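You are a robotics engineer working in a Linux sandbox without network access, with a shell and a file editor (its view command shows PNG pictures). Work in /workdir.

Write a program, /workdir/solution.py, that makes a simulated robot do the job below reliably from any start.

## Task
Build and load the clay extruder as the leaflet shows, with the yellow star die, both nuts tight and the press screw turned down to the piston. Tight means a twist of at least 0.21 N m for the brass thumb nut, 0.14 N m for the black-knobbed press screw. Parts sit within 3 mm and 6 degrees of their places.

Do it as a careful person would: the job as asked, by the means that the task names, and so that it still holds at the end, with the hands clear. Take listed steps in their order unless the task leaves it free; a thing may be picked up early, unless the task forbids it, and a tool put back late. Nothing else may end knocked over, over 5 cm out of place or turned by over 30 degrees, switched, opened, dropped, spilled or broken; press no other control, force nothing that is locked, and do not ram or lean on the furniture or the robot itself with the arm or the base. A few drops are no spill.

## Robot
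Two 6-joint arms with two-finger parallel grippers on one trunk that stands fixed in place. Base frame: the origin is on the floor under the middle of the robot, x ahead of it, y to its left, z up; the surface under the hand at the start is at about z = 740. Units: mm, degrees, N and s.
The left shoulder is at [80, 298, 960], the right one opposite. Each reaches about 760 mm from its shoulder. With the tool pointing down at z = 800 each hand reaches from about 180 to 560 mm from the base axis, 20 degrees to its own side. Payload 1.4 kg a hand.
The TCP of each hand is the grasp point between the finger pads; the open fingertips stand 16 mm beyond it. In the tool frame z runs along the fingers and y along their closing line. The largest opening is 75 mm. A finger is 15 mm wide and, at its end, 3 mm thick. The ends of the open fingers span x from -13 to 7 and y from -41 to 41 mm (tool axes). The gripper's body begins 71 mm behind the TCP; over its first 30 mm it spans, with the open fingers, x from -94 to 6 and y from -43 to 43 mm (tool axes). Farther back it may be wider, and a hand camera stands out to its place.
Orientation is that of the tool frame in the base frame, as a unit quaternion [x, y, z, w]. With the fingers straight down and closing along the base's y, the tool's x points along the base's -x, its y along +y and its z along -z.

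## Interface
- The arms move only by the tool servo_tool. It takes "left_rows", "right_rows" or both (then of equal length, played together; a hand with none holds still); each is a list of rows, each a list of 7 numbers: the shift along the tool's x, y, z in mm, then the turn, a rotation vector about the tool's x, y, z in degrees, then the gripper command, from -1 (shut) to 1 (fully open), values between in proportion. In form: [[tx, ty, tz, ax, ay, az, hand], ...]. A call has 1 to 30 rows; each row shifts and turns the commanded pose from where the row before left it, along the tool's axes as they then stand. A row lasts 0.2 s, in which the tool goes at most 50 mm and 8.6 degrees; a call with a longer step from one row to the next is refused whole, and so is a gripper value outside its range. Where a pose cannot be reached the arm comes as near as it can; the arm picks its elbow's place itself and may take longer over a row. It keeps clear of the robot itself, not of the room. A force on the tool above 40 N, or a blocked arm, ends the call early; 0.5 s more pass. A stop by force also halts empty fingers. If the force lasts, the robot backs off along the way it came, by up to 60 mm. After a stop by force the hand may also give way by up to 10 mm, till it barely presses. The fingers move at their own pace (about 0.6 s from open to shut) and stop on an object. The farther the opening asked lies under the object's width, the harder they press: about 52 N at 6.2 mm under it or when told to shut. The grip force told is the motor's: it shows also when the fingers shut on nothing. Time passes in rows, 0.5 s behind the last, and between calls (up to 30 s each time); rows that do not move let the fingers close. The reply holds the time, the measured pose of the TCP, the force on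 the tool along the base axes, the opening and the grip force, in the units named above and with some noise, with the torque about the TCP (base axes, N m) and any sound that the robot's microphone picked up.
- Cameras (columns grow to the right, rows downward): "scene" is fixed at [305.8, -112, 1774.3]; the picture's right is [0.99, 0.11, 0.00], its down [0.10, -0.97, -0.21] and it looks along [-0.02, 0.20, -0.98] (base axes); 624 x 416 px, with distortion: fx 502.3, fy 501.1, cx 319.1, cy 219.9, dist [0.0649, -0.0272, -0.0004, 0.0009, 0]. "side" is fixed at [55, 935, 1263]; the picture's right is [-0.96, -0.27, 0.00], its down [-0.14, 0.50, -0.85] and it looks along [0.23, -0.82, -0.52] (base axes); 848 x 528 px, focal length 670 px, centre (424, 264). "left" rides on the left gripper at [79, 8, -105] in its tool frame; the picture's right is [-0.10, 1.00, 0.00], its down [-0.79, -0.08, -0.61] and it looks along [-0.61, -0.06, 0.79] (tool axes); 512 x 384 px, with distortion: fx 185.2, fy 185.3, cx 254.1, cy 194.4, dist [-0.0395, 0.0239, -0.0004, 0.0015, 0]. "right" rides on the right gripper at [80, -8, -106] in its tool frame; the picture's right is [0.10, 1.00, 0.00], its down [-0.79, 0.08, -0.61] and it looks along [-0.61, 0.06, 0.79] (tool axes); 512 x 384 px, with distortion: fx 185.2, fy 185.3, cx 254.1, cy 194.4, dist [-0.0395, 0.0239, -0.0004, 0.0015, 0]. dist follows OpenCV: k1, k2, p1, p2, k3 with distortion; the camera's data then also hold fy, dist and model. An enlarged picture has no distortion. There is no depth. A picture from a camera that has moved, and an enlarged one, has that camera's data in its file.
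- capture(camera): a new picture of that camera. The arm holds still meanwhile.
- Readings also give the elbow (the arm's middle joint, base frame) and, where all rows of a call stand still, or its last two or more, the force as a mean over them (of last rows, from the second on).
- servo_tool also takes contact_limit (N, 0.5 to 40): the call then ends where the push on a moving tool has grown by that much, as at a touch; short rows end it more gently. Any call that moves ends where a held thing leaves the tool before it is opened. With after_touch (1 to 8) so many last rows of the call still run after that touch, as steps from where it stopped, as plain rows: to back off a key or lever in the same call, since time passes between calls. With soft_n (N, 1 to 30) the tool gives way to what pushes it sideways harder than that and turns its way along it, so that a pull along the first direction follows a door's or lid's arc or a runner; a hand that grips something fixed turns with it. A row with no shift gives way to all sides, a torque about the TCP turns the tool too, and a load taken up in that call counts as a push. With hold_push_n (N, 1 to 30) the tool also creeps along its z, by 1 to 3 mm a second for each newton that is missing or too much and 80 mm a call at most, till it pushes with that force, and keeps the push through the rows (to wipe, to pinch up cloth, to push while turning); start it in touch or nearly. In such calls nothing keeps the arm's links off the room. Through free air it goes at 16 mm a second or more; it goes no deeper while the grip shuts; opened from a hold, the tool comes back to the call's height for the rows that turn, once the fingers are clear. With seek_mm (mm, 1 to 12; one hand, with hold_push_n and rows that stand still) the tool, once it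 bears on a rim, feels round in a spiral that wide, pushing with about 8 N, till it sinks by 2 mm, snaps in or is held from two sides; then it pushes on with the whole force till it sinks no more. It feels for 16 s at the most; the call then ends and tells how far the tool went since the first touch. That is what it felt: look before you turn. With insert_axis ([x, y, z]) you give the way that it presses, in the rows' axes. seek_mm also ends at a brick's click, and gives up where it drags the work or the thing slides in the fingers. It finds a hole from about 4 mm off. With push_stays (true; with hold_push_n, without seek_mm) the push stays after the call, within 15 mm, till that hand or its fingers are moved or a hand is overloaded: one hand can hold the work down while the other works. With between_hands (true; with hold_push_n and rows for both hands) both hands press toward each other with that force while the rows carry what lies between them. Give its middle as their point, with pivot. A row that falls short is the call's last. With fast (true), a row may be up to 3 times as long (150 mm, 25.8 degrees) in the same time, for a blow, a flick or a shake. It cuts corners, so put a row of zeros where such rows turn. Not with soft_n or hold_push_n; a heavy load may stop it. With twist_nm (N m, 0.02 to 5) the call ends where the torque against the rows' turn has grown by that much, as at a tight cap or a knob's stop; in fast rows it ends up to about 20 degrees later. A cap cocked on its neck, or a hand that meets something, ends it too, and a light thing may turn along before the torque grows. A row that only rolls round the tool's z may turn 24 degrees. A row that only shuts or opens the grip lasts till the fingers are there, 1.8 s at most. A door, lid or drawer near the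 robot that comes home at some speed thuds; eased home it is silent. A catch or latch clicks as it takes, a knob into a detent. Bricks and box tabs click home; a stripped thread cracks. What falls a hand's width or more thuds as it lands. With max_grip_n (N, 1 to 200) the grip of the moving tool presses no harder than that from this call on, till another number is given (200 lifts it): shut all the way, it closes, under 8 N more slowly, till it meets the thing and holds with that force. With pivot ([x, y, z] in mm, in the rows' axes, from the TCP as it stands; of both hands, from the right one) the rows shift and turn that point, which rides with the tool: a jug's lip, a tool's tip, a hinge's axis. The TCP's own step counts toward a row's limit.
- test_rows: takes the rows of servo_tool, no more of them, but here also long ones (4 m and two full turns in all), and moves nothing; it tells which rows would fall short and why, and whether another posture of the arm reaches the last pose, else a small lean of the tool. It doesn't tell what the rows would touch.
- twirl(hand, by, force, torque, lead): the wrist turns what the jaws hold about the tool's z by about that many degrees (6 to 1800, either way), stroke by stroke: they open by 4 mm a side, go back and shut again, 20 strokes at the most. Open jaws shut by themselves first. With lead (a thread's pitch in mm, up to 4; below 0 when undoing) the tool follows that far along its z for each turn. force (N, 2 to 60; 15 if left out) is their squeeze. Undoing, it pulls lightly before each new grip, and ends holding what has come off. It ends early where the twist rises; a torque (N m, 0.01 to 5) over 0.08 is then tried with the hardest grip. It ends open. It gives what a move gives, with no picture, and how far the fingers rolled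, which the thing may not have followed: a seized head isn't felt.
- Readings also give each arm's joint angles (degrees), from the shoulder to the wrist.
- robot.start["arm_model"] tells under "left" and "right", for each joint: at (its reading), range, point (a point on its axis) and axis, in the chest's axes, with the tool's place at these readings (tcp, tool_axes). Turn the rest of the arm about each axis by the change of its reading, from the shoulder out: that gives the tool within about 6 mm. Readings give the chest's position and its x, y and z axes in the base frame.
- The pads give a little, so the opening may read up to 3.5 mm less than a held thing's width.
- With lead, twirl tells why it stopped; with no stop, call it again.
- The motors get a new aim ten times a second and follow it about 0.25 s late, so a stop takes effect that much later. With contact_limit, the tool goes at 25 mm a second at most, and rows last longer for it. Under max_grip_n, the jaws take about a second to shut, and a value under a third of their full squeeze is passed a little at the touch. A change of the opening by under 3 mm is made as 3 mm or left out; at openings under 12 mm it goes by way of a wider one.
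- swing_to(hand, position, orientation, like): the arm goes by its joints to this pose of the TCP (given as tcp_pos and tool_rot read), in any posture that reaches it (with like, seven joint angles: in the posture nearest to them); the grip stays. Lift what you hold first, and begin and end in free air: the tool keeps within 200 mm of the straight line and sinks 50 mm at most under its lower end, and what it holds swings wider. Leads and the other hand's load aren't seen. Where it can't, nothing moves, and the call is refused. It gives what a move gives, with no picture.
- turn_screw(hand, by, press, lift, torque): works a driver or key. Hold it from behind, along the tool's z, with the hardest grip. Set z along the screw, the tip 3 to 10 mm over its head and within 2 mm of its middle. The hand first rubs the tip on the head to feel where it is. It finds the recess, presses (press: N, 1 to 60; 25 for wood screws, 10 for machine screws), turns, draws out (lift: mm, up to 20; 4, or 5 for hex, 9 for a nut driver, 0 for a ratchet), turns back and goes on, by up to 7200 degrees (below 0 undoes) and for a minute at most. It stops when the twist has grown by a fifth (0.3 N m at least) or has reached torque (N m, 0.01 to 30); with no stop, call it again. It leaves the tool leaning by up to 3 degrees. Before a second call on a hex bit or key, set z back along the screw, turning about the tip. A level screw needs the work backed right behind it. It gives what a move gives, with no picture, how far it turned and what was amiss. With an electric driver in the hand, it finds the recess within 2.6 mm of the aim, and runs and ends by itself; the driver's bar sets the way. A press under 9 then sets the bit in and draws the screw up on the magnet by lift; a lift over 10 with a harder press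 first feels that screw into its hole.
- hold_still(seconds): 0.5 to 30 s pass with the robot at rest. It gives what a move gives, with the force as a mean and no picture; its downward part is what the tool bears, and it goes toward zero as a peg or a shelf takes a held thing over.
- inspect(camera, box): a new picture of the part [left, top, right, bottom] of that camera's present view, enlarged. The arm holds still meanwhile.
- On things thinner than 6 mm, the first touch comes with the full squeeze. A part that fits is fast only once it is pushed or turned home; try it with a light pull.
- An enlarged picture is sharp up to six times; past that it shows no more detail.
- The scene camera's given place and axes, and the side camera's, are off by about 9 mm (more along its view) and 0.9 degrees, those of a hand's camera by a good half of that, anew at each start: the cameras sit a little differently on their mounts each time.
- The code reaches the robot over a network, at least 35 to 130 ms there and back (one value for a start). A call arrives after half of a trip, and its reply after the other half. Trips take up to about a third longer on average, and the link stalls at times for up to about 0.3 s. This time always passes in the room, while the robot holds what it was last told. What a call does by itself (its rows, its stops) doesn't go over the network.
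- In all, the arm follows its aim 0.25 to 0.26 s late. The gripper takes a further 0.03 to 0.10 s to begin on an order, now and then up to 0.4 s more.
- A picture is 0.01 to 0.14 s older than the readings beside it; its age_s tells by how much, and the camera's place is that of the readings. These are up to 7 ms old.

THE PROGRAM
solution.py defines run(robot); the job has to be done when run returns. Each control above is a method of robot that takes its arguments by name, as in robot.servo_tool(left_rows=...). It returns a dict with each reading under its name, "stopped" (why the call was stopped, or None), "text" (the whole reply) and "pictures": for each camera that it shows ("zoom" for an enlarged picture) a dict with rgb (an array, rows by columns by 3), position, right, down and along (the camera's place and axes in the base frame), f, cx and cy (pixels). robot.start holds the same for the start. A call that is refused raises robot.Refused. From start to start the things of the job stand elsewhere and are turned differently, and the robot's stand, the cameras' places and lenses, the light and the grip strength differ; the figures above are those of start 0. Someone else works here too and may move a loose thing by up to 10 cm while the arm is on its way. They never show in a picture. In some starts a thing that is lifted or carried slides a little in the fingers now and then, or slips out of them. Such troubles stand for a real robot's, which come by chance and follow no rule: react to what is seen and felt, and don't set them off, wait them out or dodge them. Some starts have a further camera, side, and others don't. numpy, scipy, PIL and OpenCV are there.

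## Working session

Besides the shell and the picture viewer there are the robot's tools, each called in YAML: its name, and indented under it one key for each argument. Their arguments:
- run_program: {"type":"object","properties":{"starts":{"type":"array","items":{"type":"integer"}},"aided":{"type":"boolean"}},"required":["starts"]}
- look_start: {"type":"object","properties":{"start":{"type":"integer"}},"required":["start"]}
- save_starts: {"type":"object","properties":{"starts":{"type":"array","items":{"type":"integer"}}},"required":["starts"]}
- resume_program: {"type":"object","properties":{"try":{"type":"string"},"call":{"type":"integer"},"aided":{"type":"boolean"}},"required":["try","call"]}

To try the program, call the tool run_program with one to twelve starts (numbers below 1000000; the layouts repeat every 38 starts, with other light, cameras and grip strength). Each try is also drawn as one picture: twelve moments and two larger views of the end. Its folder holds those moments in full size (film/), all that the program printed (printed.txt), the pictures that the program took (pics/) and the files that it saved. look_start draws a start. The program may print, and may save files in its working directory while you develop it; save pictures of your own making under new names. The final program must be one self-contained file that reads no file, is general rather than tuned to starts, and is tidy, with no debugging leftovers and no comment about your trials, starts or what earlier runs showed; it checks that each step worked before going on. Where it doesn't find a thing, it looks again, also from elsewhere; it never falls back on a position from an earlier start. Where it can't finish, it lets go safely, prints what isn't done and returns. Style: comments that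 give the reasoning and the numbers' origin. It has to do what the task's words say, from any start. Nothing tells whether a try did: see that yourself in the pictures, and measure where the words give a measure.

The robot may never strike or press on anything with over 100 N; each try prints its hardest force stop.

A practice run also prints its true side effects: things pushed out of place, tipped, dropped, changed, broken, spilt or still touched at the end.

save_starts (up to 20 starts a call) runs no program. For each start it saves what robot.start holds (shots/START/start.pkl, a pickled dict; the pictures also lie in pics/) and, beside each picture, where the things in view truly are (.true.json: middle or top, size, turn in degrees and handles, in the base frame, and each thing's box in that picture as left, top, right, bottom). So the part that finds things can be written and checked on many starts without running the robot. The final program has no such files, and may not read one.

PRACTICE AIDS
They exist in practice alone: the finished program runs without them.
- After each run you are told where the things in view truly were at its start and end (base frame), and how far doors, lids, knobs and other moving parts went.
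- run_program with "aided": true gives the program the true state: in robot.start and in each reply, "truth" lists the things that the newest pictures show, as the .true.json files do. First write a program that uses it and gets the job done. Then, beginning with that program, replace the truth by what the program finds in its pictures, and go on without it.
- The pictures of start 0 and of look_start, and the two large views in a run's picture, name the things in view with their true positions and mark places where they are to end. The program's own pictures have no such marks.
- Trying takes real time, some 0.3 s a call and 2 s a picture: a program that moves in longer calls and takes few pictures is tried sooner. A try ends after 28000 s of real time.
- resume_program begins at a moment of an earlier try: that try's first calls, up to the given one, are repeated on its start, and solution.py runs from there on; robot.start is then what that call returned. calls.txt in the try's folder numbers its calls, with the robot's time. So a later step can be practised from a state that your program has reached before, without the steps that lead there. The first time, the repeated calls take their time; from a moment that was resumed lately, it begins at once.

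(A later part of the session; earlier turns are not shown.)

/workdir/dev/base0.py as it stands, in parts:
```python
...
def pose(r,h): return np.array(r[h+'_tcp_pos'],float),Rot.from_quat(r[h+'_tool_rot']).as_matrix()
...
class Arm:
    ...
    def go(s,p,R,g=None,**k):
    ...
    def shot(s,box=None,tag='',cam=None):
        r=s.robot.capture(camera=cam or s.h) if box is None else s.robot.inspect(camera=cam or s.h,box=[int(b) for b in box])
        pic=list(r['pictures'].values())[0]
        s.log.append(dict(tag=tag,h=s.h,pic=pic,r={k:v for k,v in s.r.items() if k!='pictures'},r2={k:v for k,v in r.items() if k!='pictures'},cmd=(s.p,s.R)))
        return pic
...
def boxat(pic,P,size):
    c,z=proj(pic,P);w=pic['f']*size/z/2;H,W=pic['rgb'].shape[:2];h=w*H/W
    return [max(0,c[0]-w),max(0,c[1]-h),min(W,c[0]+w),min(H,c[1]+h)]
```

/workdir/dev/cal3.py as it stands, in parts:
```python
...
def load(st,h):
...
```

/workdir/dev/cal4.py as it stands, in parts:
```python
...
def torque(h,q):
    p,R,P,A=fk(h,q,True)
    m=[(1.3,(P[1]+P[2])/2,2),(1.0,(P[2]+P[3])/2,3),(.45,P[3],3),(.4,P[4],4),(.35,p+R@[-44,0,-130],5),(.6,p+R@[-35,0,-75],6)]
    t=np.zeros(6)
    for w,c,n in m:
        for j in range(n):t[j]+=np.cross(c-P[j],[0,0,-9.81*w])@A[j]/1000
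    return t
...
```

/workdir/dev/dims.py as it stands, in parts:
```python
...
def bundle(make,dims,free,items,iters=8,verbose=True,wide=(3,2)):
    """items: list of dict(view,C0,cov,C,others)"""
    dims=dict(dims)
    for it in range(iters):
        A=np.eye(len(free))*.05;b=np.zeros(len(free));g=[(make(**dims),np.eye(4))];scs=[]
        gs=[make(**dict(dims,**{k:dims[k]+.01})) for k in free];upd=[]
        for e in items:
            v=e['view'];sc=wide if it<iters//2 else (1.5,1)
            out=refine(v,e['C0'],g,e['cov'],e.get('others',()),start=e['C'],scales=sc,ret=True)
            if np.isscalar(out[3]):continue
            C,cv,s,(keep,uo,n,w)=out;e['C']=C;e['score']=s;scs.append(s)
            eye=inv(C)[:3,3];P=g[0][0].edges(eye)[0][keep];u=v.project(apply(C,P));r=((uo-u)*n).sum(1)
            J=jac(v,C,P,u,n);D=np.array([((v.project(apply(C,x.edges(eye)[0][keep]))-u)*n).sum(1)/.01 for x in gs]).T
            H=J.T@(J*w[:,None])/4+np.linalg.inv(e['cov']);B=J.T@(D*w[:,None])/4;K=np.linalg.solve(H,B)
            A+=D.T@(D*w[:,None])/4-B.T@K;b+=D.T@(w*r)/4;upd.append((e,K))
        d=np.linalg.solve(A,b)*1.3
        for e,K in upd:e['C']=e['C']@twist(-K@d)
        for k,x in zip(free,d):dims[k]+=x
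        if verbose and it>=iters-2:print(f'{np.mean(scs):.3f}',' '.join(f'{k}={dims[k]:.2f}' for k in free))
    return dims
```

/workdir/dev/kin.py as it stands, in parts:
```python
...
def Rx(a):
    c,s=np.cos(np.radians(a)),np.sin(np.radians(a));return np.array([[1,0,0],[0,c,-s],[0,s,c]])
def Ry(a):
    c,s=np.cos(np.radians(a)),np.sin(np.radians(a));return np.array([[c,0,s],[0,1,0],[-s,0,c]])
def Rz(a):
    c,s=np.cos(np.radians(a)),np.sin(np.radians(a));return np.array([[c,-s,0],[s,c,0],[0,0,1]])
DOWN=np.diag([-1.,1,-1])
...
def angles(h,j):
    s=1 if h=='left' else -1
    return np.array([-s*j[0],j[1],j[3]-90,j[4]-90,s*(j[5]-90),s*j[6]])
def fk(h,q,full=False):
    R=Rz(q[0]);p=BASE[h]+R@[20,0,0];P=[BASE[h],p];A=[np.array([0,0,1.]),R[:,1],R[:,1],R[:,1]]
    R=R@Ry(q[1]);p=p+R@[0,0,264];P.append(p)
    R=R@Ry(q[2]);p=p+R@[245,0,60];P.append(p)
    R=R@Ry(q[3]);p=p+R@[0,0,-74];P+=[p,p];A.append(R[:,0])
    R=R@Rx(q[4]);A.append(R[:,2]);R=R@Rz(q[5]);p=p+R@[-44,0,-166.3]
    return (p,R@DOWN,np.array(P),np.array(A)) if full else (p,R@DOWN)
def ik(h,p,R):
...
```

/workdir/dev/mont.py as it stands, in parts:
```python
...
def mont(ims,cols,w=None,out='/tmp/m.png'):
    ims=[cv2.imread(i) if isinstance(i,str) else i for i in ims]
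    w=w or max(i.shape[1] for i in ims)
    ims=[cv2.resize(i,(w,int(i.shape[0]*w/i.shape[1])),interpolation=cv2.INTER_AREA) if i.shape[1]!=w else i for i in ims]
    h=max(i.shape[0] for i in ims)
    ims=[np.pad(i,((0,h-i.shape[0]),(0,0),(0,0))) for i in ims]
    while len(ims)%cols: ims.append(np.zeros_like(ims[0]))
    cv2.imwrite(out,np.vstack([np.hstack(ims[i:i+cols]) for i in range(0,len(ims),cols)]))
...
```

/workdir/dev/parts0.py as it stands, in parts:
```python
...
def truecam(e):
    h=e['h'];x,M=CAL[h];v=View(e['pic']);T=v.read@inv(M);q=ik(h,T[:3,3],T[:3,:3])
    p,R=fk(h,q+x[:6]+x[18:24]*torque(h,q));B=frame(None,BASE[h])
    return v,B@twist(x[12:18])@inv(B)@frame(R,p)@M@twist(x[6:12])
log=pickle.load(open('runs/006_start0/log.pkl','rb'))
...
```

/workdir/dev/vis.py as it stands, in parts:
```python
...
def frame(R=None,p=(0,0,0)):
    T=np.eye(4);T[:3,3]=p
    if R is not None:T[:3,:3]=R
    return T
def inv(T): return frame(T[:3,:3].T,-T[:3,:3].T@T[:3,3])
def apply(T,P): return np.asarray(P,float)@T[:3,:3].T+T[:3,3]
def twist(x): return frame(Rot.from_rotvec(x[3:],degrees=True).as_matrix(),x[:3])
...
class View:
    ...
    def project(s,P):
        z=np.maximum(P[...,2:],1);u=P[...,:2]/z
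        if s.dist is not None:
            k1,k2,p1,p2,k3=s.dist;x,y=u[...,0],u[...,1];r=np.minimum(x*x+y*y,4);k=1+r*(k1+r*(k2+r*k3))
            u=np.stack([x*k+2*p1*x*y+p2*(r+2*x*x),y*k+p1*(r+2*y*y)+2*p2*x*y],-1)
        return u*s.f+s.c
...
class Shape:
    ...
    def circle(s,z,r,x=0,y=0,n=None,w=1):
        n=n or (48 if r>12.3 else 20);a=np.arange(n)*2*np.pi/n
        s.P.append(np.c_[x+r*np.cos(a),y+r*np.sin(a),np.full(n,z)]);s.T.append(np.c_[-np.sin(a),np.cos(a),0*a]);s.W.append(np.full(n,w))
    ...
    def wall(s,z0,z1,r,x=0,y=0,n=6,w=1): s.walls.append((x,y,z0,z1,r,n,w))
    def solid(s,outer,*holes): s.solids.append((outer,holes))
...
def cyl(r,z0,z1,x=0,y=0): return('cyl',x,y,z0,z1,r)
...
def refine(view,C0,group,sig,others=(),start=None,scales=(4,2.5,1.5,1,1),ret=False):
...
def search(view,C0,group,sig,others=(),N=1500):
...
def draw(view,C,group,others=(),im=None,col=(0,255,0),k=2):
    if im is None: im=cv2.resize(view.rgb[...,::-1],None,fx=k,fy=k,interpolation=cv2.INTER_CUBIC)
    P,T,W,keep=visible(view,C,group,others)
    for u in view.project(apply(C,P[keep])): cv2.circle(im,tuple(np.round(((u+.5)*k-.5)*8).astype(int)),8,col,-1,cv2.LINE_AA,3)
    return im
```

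View /tmp/m.png

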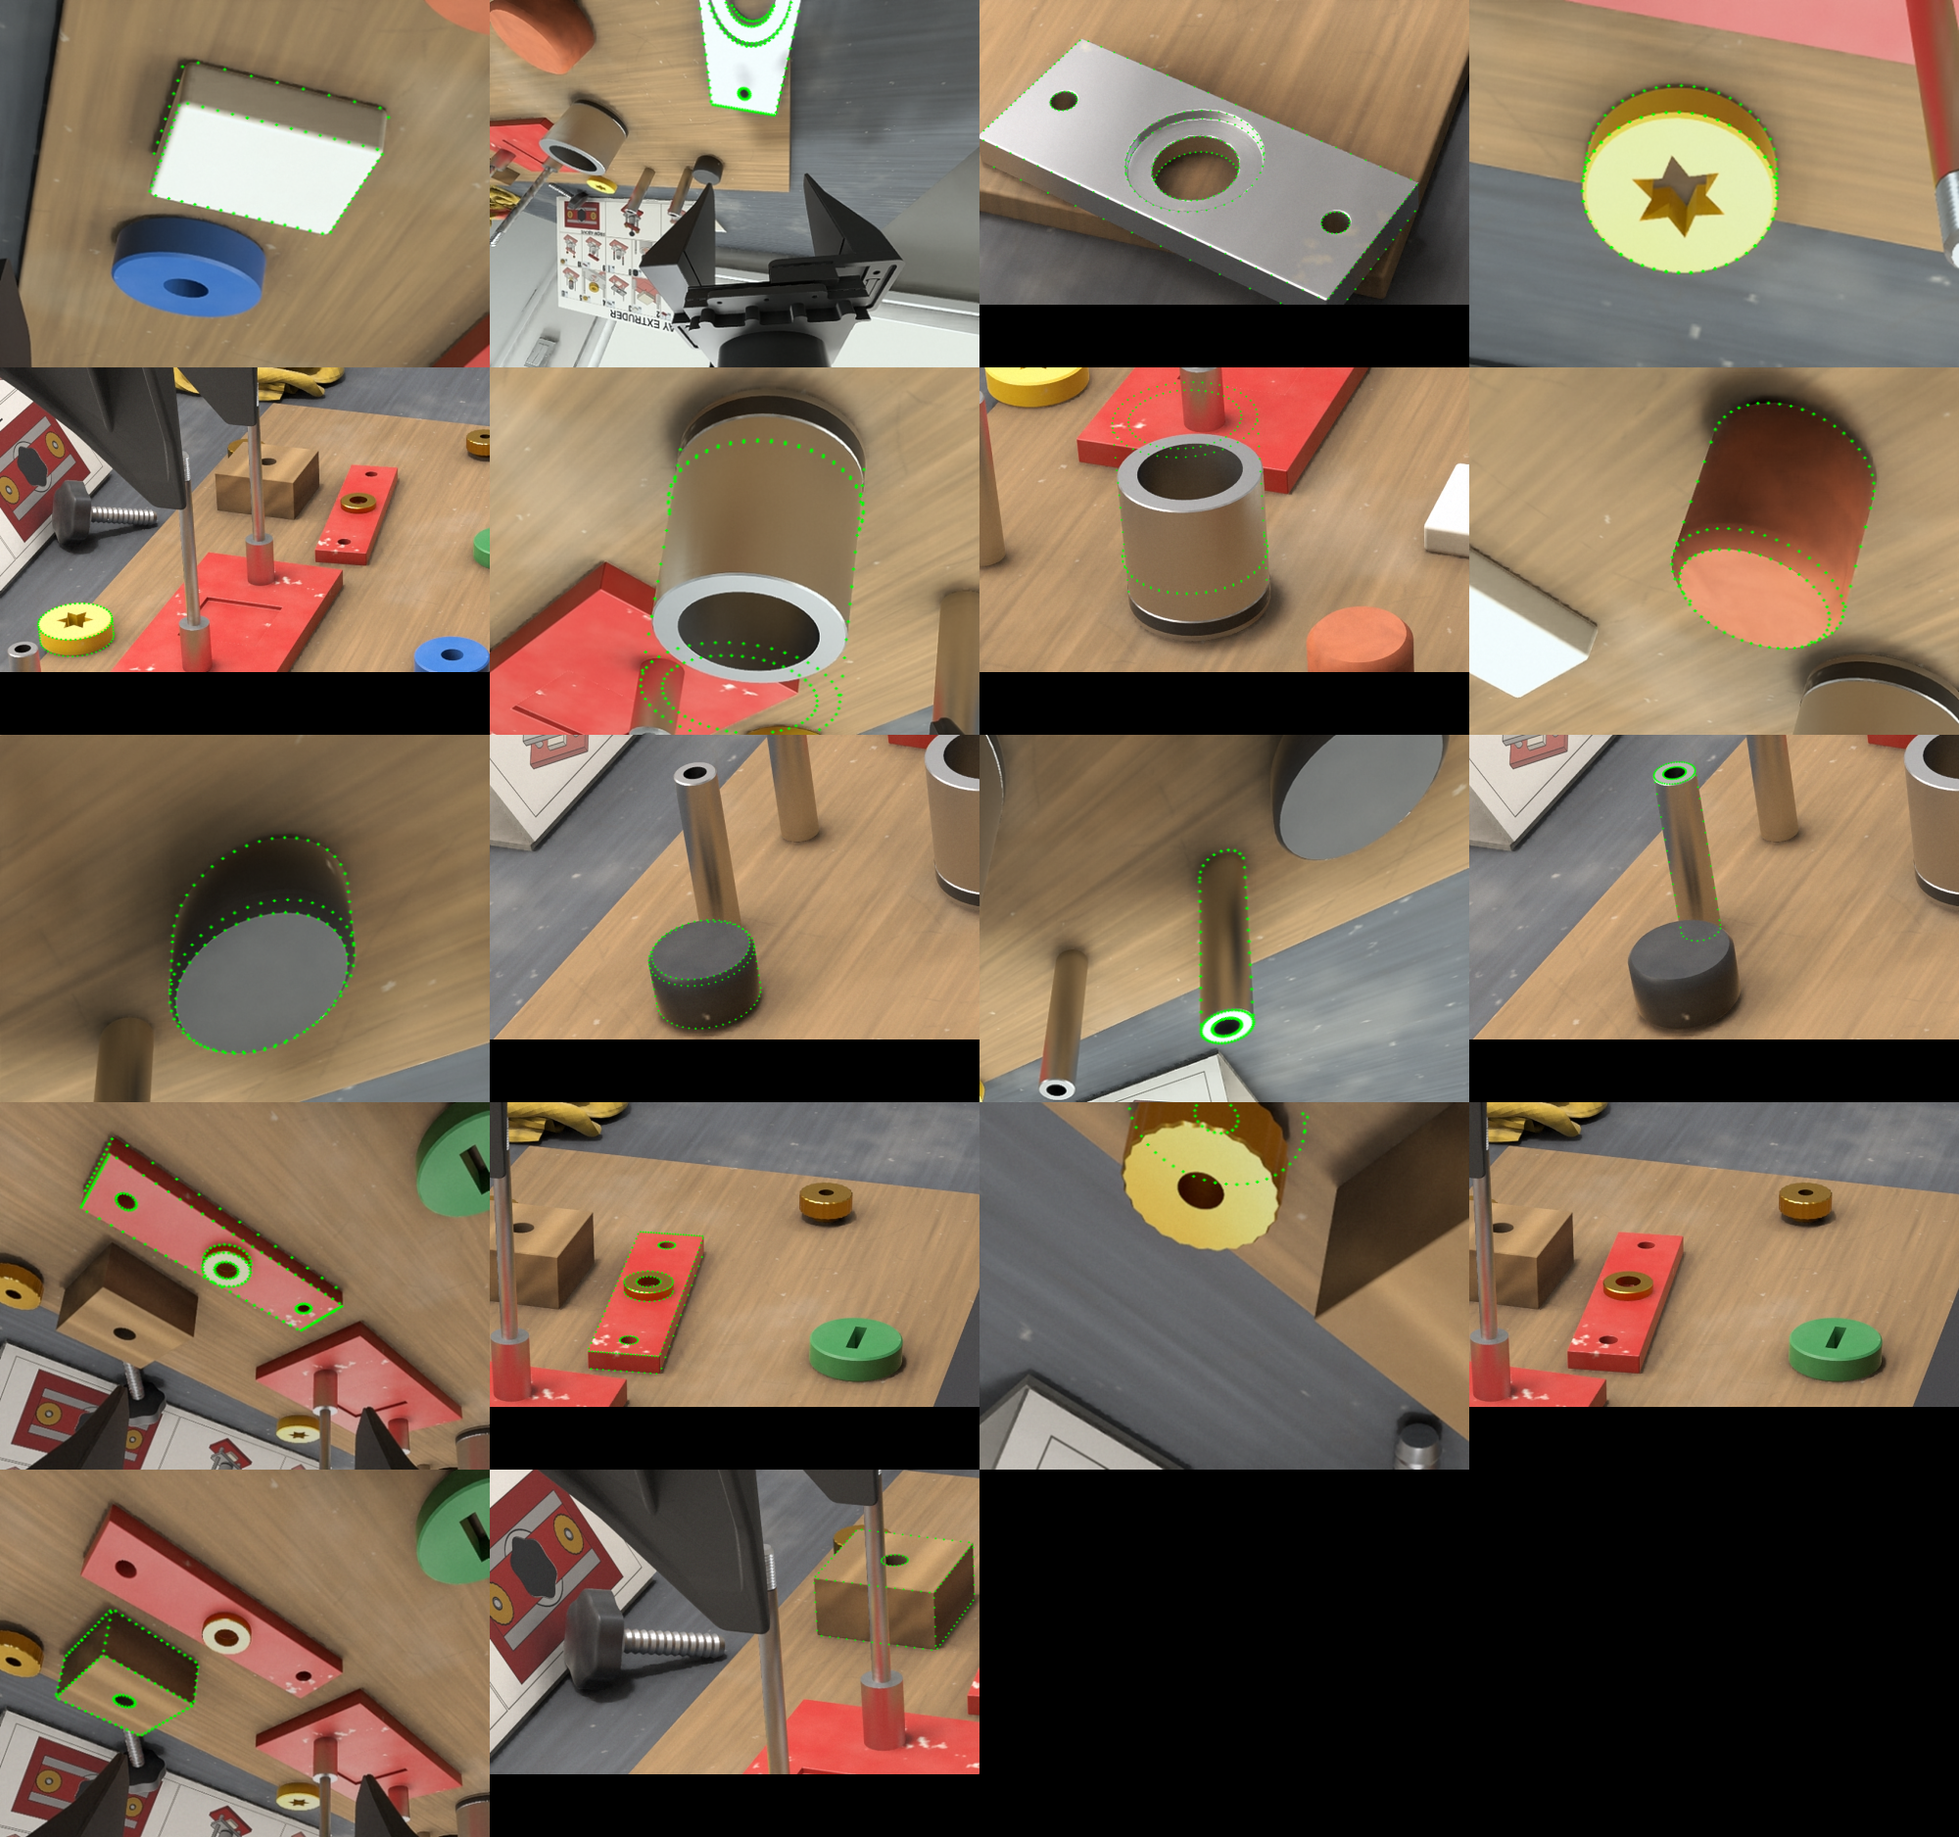

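```bash
cd /workdir; sed -i 's/d=np.linalg.solve(A,b)\*1.3/d=np.clip(np.linalg.solve(A+.02*np.diag(np.diag(A)),b),-.3,.3)/' dev/dims.py
cat > dev/parts1.py <<'E'
from parts0 import *
def knob_r(a,R,dr): return R-dr*(1-np.cos(6*a))/2
def screw(L=72,hk=16,R=22,dr=3,rs=5.5,rt=4,c=1.5):
    s=Shape();a=np.arange(72)*2*np.pi/72
    for z,k,w in((L,c,1),(L-hk,0,1),(L-c,0,.3)):
        f=lambda a:np.c_[(knob_r(a,R,dr)-k)*np.cos(a),(knob_r(a,R,dr)-k)*np.sin(a),0*a+z]
        t=f(a+.01)-f(a);s.P.append(f(a));s.T.append(t/np.linalg.norm(t,axis=1)[:,None]);s.W.append(np.full(72,w))
    s.wall(2,L-hk,rs,n=20);s.circle(0,rt);s.solid(cyl(R-dr-c,L-hk,L));s.solid(cyl(rs-1,0,L-hk));return s
if __name__=='__main__':
  ims=[]
  for name,make,d,side in(('alum',tube,dict(r=27,h=60,ri=20.5,z0=3,z1=9,rb=27.5),['barrel']),('brass',nut,dict(r=14.6,h=15,z=4,ri=4),['yoke']),('black-k',screw,dict(L=72,hk=16,R=22,dr=3,rs=5.5,rt=4,c=1.5),['screw'])):
    items=[];es=[e for e in log if e['tag'].startswith(name)]
    place=lambda t:frame(Rz(t['yaw']),[*t['centre'][:2],752]) if make is not screw else frame(Rz(ang)@Ry(74),t['centre'])@frame(None,[0,0,-36])
    ang=-2
    for e in es:
        v,T=truecam(e);items.append(dict(view=v,C0=inv(T)@place(e['truth'])))
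    for e in sidelog:
        if e['tag'] in side:items.append(dict(view=View(e['pic']),C0=inv(SIDE)@place(es[0]['truth'])))
    for e in items:
        e['cov']=np.diag(np.square([2.5,2.5,.7,.2,.2,1] if make is not screw else [3,3,3,3,3,20]));e['C']=search(e['view'],e['C0'],[(make(**d),np.eye(4))],e['cov'],N=4000)[0]
    print(name);d=bundle(make,d,[k for k in d],items,20,wide=(4,3))
    ims+=[draw(e['view'],e['C'],[(make(**d),np.eye(4))],k=2) for e in items[-3:]]
  mont(ims,3,660)
E
python3 dev/parts1.py | uniq | tail -n +4
```

```text
alum
0.716 r=27.44 h=59.64 ri=19.97 z0=2.14 z1=8.10 rb=27.81
0.716 r=27.44 h=59.63 ri=19.97 z0=2.12 z1=8.09 rb=27.81
brass
0.639 r=14.47 h=16.06 z=6.02 ri=4.26
0.640 r=14.47 h=16.08 z=6.05 ri=4.26
black-k
0.208 L=74.54 hk=16.99 R=22.25 dr=3.08 rs=4.79 rt=5.97 c=-0.24
0.212 L=74.56 hk=16.98 R=22.27 dr=3.05 rs=4.78 rt=6.04 c=-0.24
```

View /tmp/m.png

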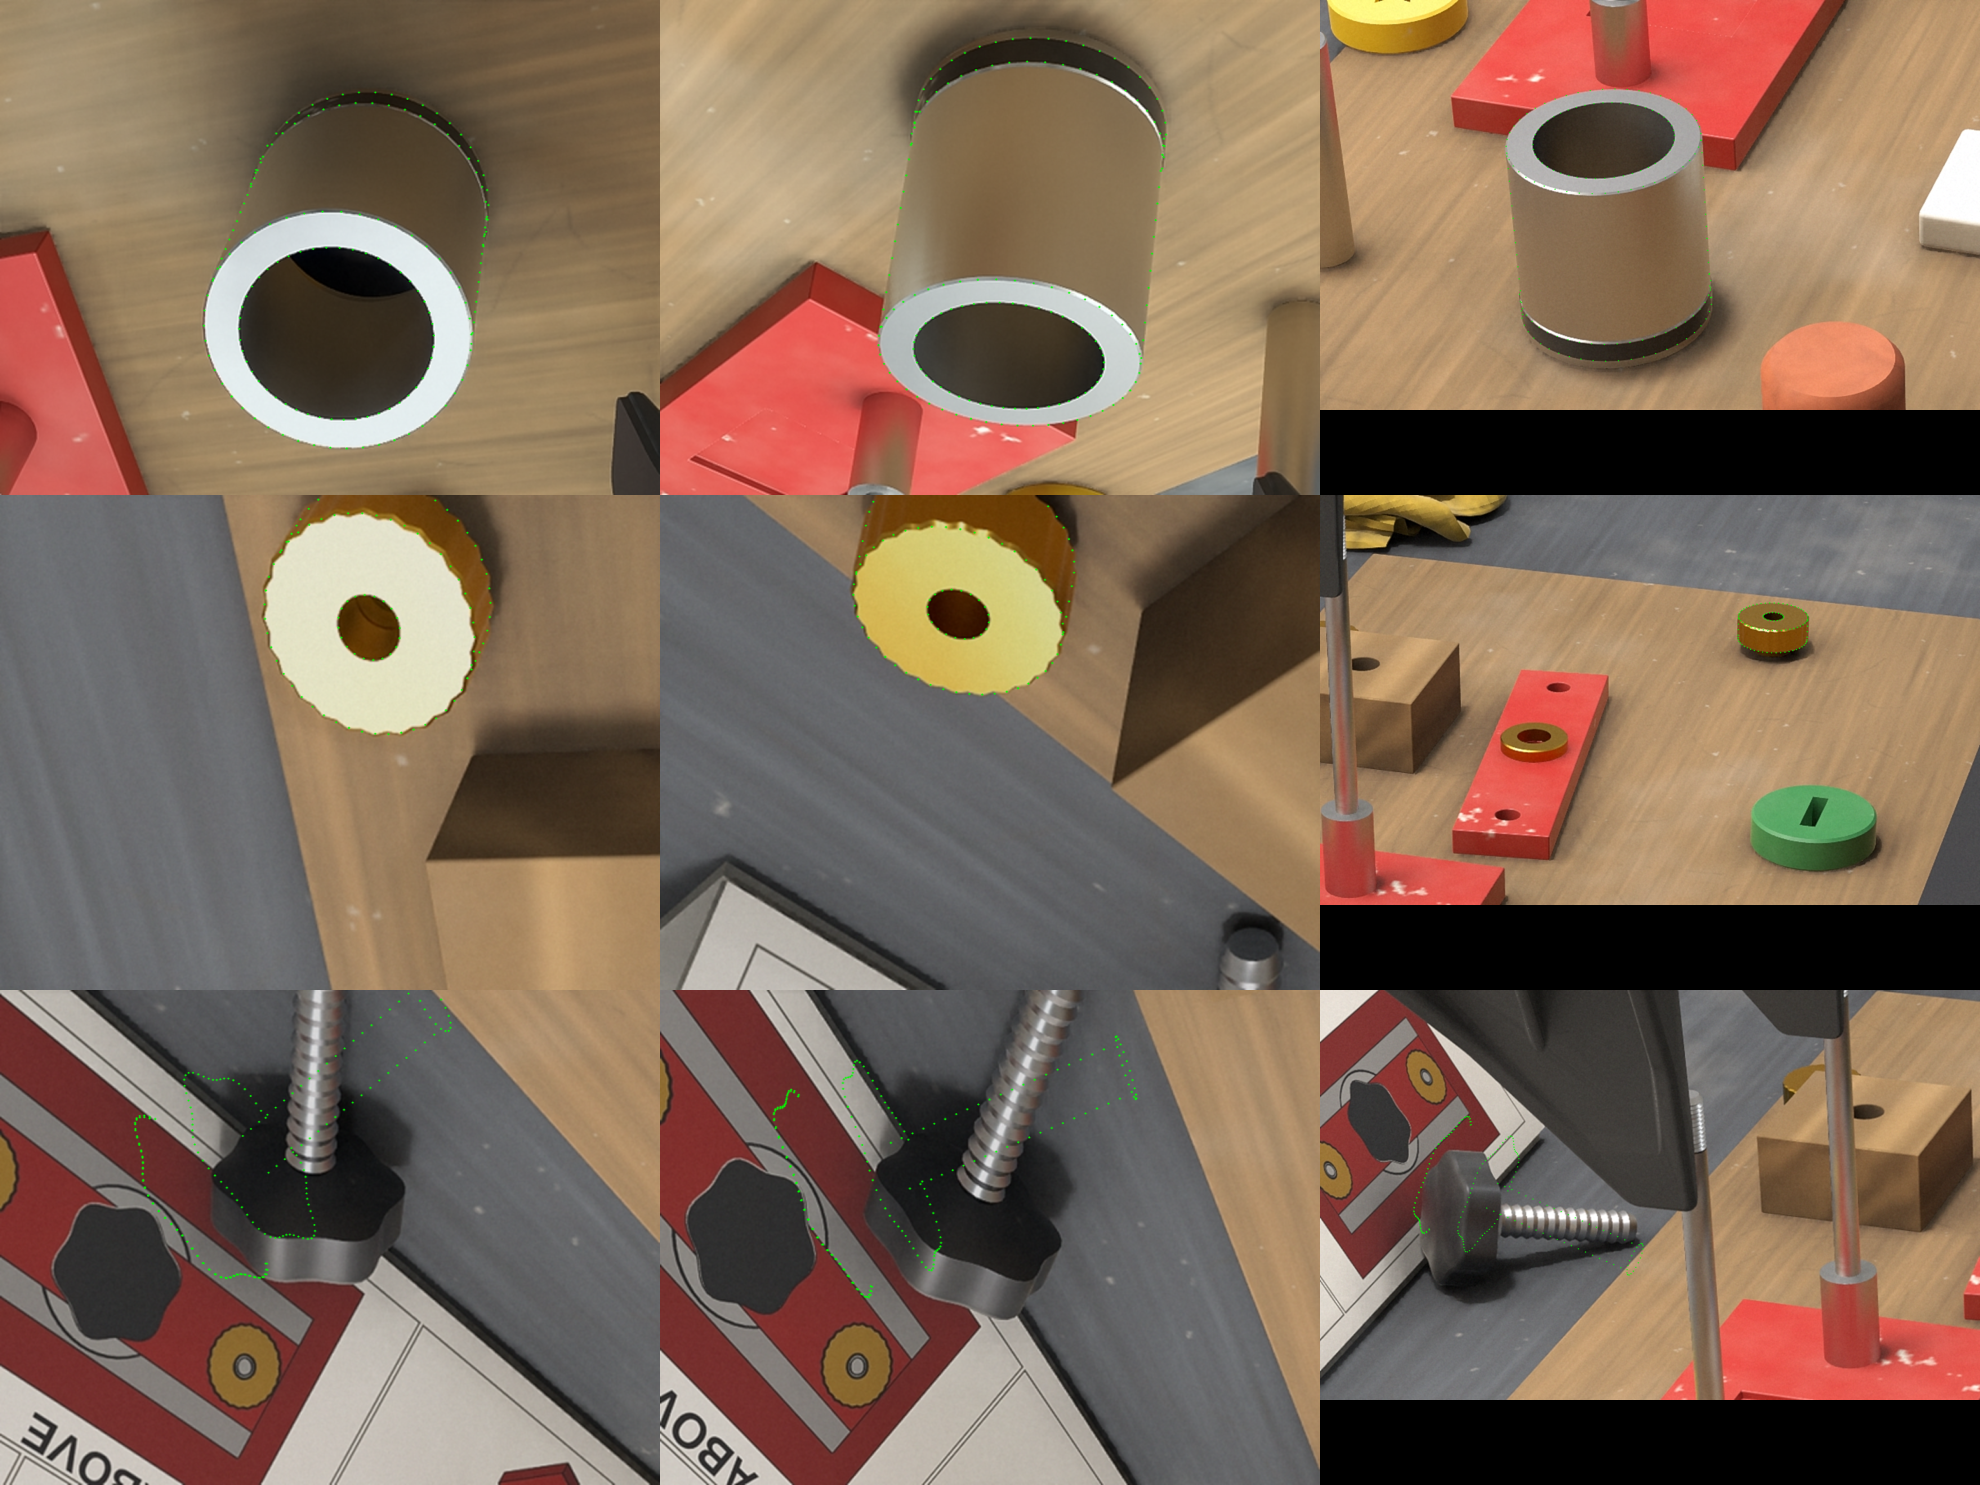

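```bash
cd /workdir; cat > dev/parts2.py <<'E'
from parts1 import *
d=dict(L=72,hk=16,R=22,dr=3,rs=5.5,rt=4,c=1.5);es=[e for e in log if e['tag'].startswith('black-k')];items=[]
for e in es:
    v,T=truecam(e);items.append(dict(view=v,W=inv(T)))
items+=[dict(view=View(e['pic']),W=inv(SIDE)) for e in sidelog if e['tag']=='screw']
for e in items:
    best=[]
    for ang in(30,40,50,60):
        C0=e['W']@frame(Rz(ang)@Ry(74),[529,-16,755])@frame(None,[0,0,-36]);cov=np.diag(np.square([4,4,3,3,3,20]));g=[(screw(**d),np.eye(4))]
        C,_,sc,_=refine(e['view'],C0,g,cov,start=search(e['view'],C0,g,cov,N=3000)[0]);best.append((sc,ang,C0,C))
    sc,ang,e['C0'],e['C']=max(best,key=lambda b:b[0]);e['cov']=cov;print(sc,ang)
d=bundle(screw,d,[k for k in d if k!='L'],items,20,wide=(4,3))
for e in items:print(inv(e['W'])@e['C'])
mont([draw(e['view'],e['C'],[(screw(**d),np.eye(4))],k=2) for e in items],3,660)
E
python3 dev/parts2.py | uniq | tail -n +4
cat > solution.py <<'E'
import sys;sys.path.insert(0,'/workdir/dev')
from base0 import *
import kin
from kin import ik,ok,Rz,Ry,Rx
def tl(yaw=0,tilt=0,side=0): return Rz(yaw)@Rx(side)@Ry(-tilt)@DOWN
def run(robot):
    L=Arm(robot,'left');R=Arm(robot,'right')
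    side=robot.start['pictures']['side']
    R.go([250,-420,1000],tl(0))
    for p,Rr,g in(([330,450,890],tl(29.5,0,32),1),([330,450,890],tl(29.5,0,32),-1),([330,450,890],tl(-60.5,-30,0),1),([330,450,890],tl(-60.5,-30,0),-1)):
        print(ik('left',np.array(p),Rr))
        L.go(p,Rr,g);L.go(p,Rr,g)
        p,Rr=pose(L.r,'left');print(Rr.T@(side['position']-p))
        L.shot(boxat(side,p+Rr@[-10,0,-80],400),'grip','side')
        L.shot(boxat(side,p+Rr@[-20,0,-40],220),'grip','side')
    pickle.dump(L.log+R.log,open('log.pkl','wb'))
E
```

```text
0.29940091125106855 50
0.22788641203080068 60
0.3324040224850887 40
0.386 hk=12.69 R=23.47 dr=2.90 rs=4.98 rt=2.58 c=0.88
0.386 hk=12.69 R=23.47 dr=2.90 rs=4.97 rt=2.58 c=0.88
[[  0.02  -0.73   0.68 503.59]
 [  0.37   0.64   0.68 -39.69]
 [ -0.93   0.24   0.28 743.86]
 [  0.     0.     0.     1.  ]]
[[ -0.17  -0.82   0.54 511.77]
 [  0.39   0.45   0.8  -47.5 ]
 [ -0.9    0.35   0.25 732.94]
 [  0.     0.     0.     1.  ]]
[[  0.02  -0.72   0.7  500.94]
 [  0.38   0.65   0.66 -37.62]
 [ -0.93   0.25   0.28 745.62]
 [  0.     0.     0.     1.  ]]
```

View /tmp/m.png

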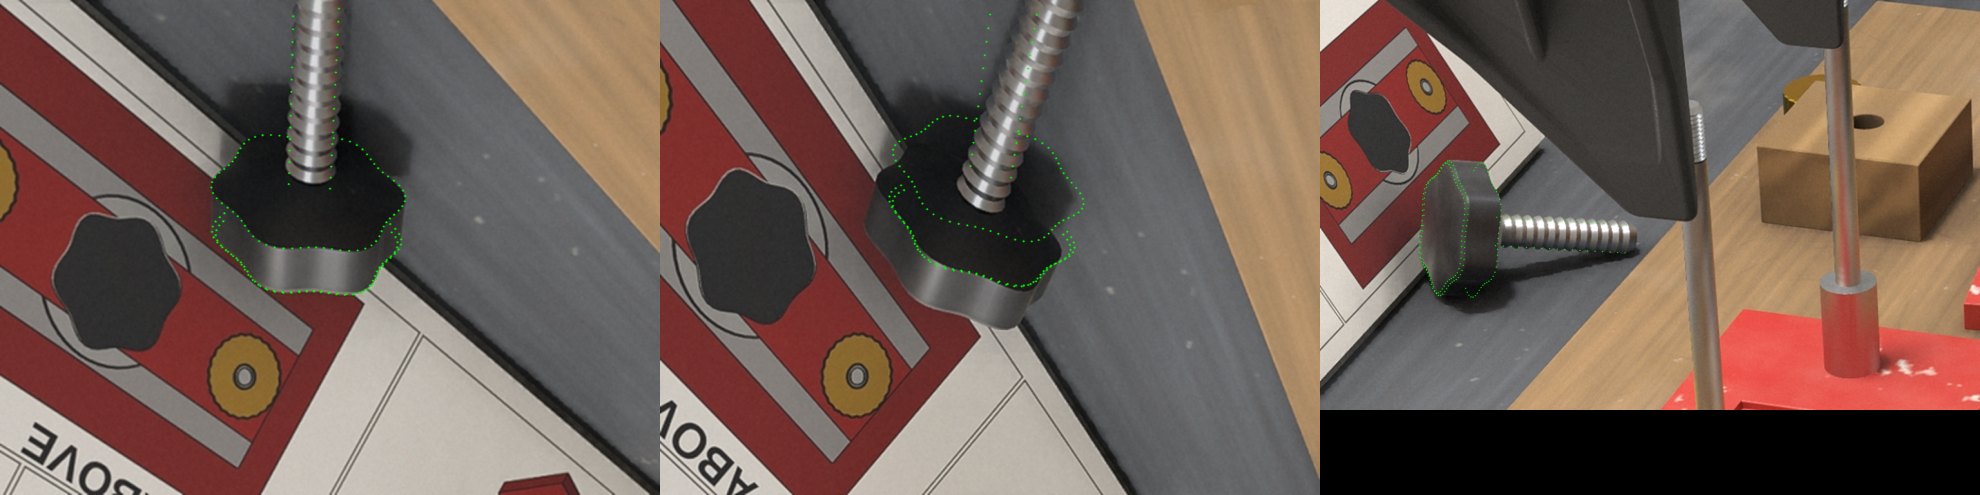

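run_program:
  starts: [0]

```text
start 0: the program ran to its end; ended at 15 s after 17 calls; force stops 0; side effects: none; picture: runs/007_start0/film.png
truly, at the start (base frame, mm): white catch tile middle [243.0, 205.0, 758.0], turned -90.0 degrees; silver die holder middle [262.0, 478.0, 758.0], turned 166.0 degrees; yellow star die middle [477.0, 147.0, 758.0], turned -162.0 degrees; aluminium barrel middle [343.0, 285.0, 782.0], turned -90.0 degrees; terracotta clay slug middle [258.0, 340.0, 772.0], turned -169.0 degrees; black piston middle [421.0, 391.0, 764.0], turned -174.0 degrees; steel spacer tube middle [438.0, 280.0, 789.0], turned -90.0 degrees; steel spacer tube middle [438.0, 350.0, 789.0], turned -90.0 degrees; red yoke middle [354.0, -65.0, 759.0], turned 97.0 degrees; brass thumb nut middle [291.0, -203.0, 759.0], turned 71.0 degrees; brass thumb nut middle [465.0, -135.0, 759.0], turned -75.0 degrees; black-knobbed press screw middle [529.0, -16.0, 755.0], turned -2.0 degrees; green strip die middle [238.0, -35.0, 758.0], turned -90.0 degrees; blue coil die middle [238.0, 125.0, 758.0], turned -90.0 degrees; extruder parts board middle [338.0, 120.0, 761.0], turned -90.0 degrees; red extruder stand middle [383.0, 120.0, 827.0], turned -90.0 degrees
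truly, at the end (base frame, mm): white catch tile middle [243.0, 205.0, 758.0], turned -90.0 degrees; silver die holder middle [262.0, 478.0, 758.0], turned 166.0 degrees; yellow star die middle [477.0, 147.0, 758.0], turned -162.0 degrees; aluminium barrel middle [343.0, 285.0, 782.0], turned -90.0 degrees; terracotta clay slug middle [258.0, 340.0, 772.0], turned -169.0 degrees; black piston middle [421.0, 391.0, 764.0], turned -174.0 degrees; steel spacer tube middle [438.0, 280.0, 789.0], turned -90.0 degrees; steel spacer tube middle [438.0, 350.0, 789.0], turned -90.0 degrees; red yoke middle [354.0, -65.0, 759.0], turned 97.0 degrees; brass thumb nut middle [291.0, -203.0, 759.0], turned 71.0 degrees; brass thumb nut middle [465.0, -135.0, 759.0], turned -75.0 degrees; black-knobbed press screw middle [529.0, -16.0, 755.0], turned -2.0 degrees; red extruder stand middle [383.0, 120.0, 827.0], turned -90.0 degrees; blue coil die middle [238.0, 125.0, 758.0], turned -90.0 degrees; extruder parts board middle [338.0, 120.0, 761.0], turned -90.0 degrees; yellow t-shirt middle [567.0, -375.0, 775.0], its own corners (two of the hem, then the upper outer ends) [[487.0, -370.0, 742.0], [562.0, -352.0, 741.0], [584.0, -473.0, 741.0], [506.0, -302.0, 743.0]], the middle of its top edge [659.0, -427.0, 742.0], 17% lying open
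[ 15.11  27.11   7.75 -26.04  30.88  16.83]
[  2.39 668.58 -22.38]
[ 15.11  27.11   7.75 -26.04  30.88  16.83]
[  2.71 668.78 -22.61]
[  7.68  23.48  18.12 -29.48  27.66 -65.19]
[667.87   3.6  -35.5 ]
[  7.68  23.48  18.12 -29.48  27.66 -65.19]
[668.03   3.57 -35.52]
```

```bash
cd /workdir; cat > dev/grip1.py <<'E'
from parts0 import *
lg=pickle.load(open('runs/007_start0/log.pkl','rb'));ims=[]
for k in(0,1,4,6):
    e=lg[k];v=View(e['pic']);x,M=CAL['left'];q=angles('left',e['r']['left_joint angles']);p,R=fk('left',q+x[:6]+x[18:24]*torque('left',q));B=frame(None,BASE['left'])
    C=inv(SIDE)@B@twist(x[12:18])@inv(B)@frame(R,p);im=v.rgb[...,::-1].astype(float);im=(255*(im/255)**.6).astype(np.uint8).copy()
    for a in range(-140,141,20):
        for z in range(-200,21,20):
            P=[a,37.5,z] if k<4 else [5,a,z];u=v.project(apply(C,P)).astype(int);cv2.drawMarker(im,tuple(u),(0,0,255) if a and z else (0,255,0),0,7)
            if z==20:cv2.putText(im,str(a),tuple(u+[-10,15]),0,.4,(255,0,0))
            if a==0:cv2.putText(im,str(z),tuple(u+[5,-3]),0,.4,(0,255,255))
    ims.append(im)
mont(ims,2,1000)
E
python3 dev/grip1.py >/dev/null
```

```text
(no output)
```

View /tmp/m.png

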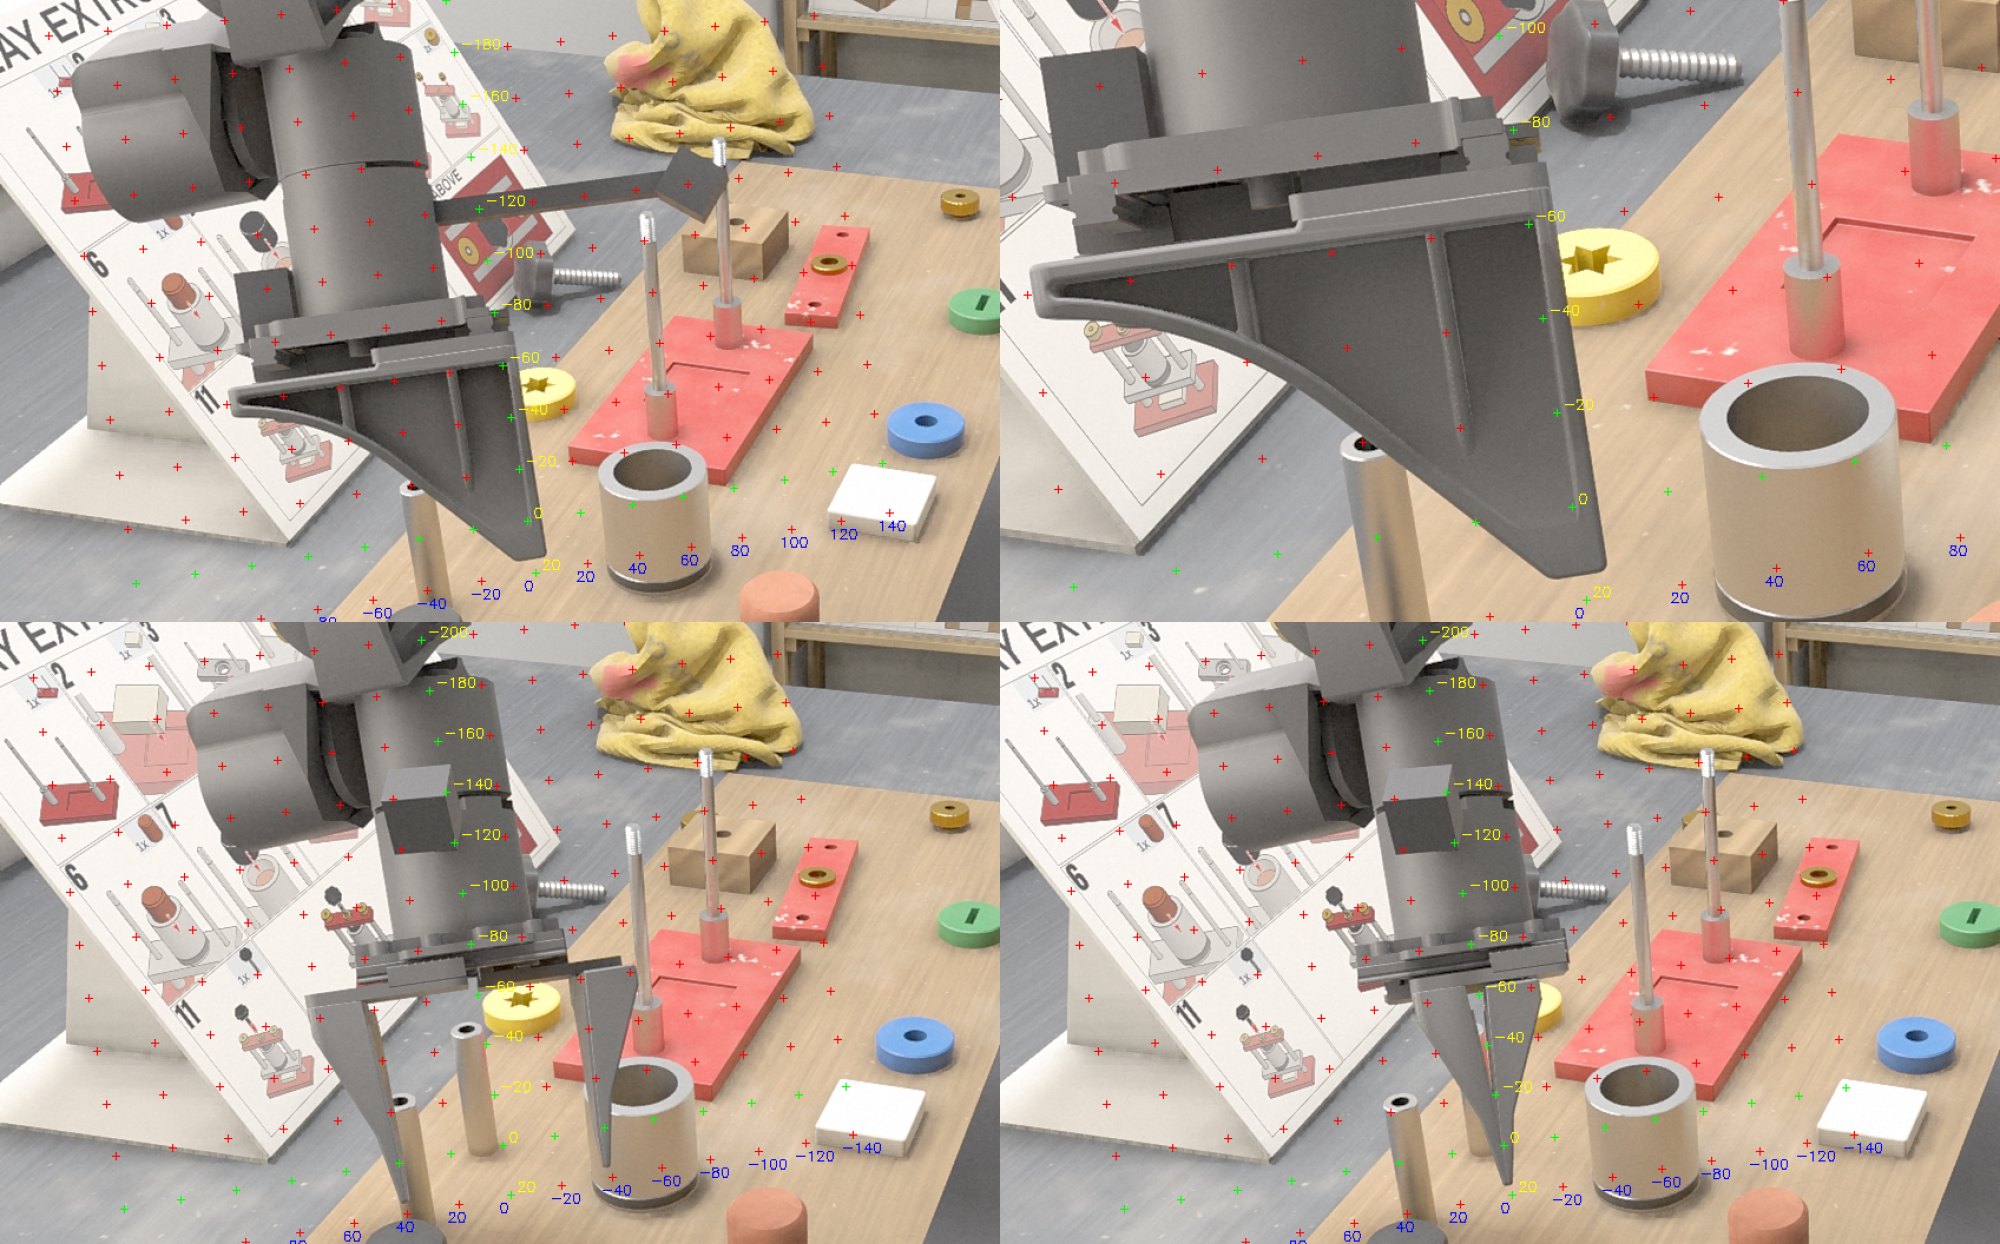

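```bash
cd /workdir
cat > solution.py <<'E'
import sys;sys.path.insert(0,'/workdir/dev')
from base0 import *
import kin
from kin import ik,fk,ok,Rz,Ry,Rx
def tl(yaw=0,tilt=0,side=0): return Rz(yaw)@Rx(side)@Ry(-tilt)@DOWN
def run(robot):
    L=Arm(robot,'left');log=[]
    for p,R in(([430,120,960],tl(-20,10)),):
        L.go(p,R);q0=ik('left',np.array(p,float),R);q=q0.copy()
        def step(dq,n=1,tag=''):
            nonlocal q
            q=q+dq;p,R=fk('left',q);L.go(p,R)
            log.append((tag,q.copy(),ik('left',*pose(L.r,'left')),kin.angles('left',L.r['left_joint angles']),L.r['left_ft_force'],L.r['left_ft_torque']))
        for st,n in((.08,24),(.25,10)):
            for sg in(1,-1,-1,1):
                for k in range(n):step(sg*st*np.array([.5,1,-1,1,1,1]),tag=st)
    pickle.dump(log,open('log.pkl','wb'))
E
```

```text
(no output)
```

run_program:
  starts: [4]

```text
start 4: the program ran to its end; ended at 104 s after 137 calls; force stops 0; side effects: none; picture: runs/008_start4/film.png
truly, at the start (base frame, mm): white catch tile middle [293.0, 155.0, 758.0], turned -90.0 degrees; silver die holder middle [288.0, 316.0, 758.0], turned 83.0 degrees; yellow star die middle [530.0, 160.0, 758.0], turned 162.0 degrees; aluminium barrel middle [393.0, 235.0, 782.0], turned -90.0 degrees; terracotta clay slug middle [560.0, 361.0, 760.0], turned -7.0 degrees; black piston middle [367.0, 417.0, 764.0], turned -70.0 degrees; steel spacer tube middle [488.0, 230.0, 789.0], turned -90.0 degrees; steel spacer tube middle [488.0, 300.0, 789.0], turned -90.0 degrees; red yoke middle [422.0, -90.0, 759.0], turned -158.0 degrees; brass thumb nut middle [436.0, -200.0, 759.0], turned 79.0 degrees; brass thumb nut middle [273.0, -224.0, 759.0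], turned 31.0 degrees; black-knobbed press screw middle [537.0, -5.0, 761.0], turned -16.0 degrees; green strip die middle [288.0, -85.0, 758.0], turned -90.0 degrees; blue coil die middle [288.0, 75.0, 758.0], turned -90.0 degrees; extruder parts board middle [388.0, 70.0, 761.0], turned -90.0 degrees; red extruder stand middle [433.0, 70.0, 827.0], turned -90.0 degrees
truly, at the end (base frame, mm): white catch tile middle [293.0, 155.0, 758.0], turned -90.0 degrees; silver die holder middle [288.0, 316.0, 758.0], turned 83.0 degrees; yellow star die middle [530.0, 160.0, 758.0], turned 162.0 degrees; aluminium barrel middle [393.0, 235.0, 782.0], turned -90.0 degrees; terracotta clay slug middle [560.0, 361.0, 760.0], turned -7.0 degrees; black piston middle [367.0, 417.0, 764.0], turned -70.0 degrees; steel spacer tube middle [488.0, 230.0, 789.0], turned -90.0 degrees; steel spacer tube middle [488.0, 300.0, 789.0], turned -90.0 degrees; red yoke middle [422.0, -90.0, 759.0], turned -158.0 degrees; brass thumb nut middle [436.0, -200.0, 759.0], turned 79.0 degrees; brass thumb nut middle [273.0, -224.0, 759.0], turned 31.0 degrees; black-knobbed press screw middle [537.0, -5.0, 761.0], turned -16.0 degrees; red extruder stand middle [433.0, 70.0, 827.0], turned -90.0 degrees; extruder parts board middle [388.0, 70.0, 761.0], turned -90.0 degrees; green strip die middle [288.0, -85.0, 758.0], turned -90.0 degrees; blue coil die middle [288.0, 75.0, 758.0], turned -90.0 degrees
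```

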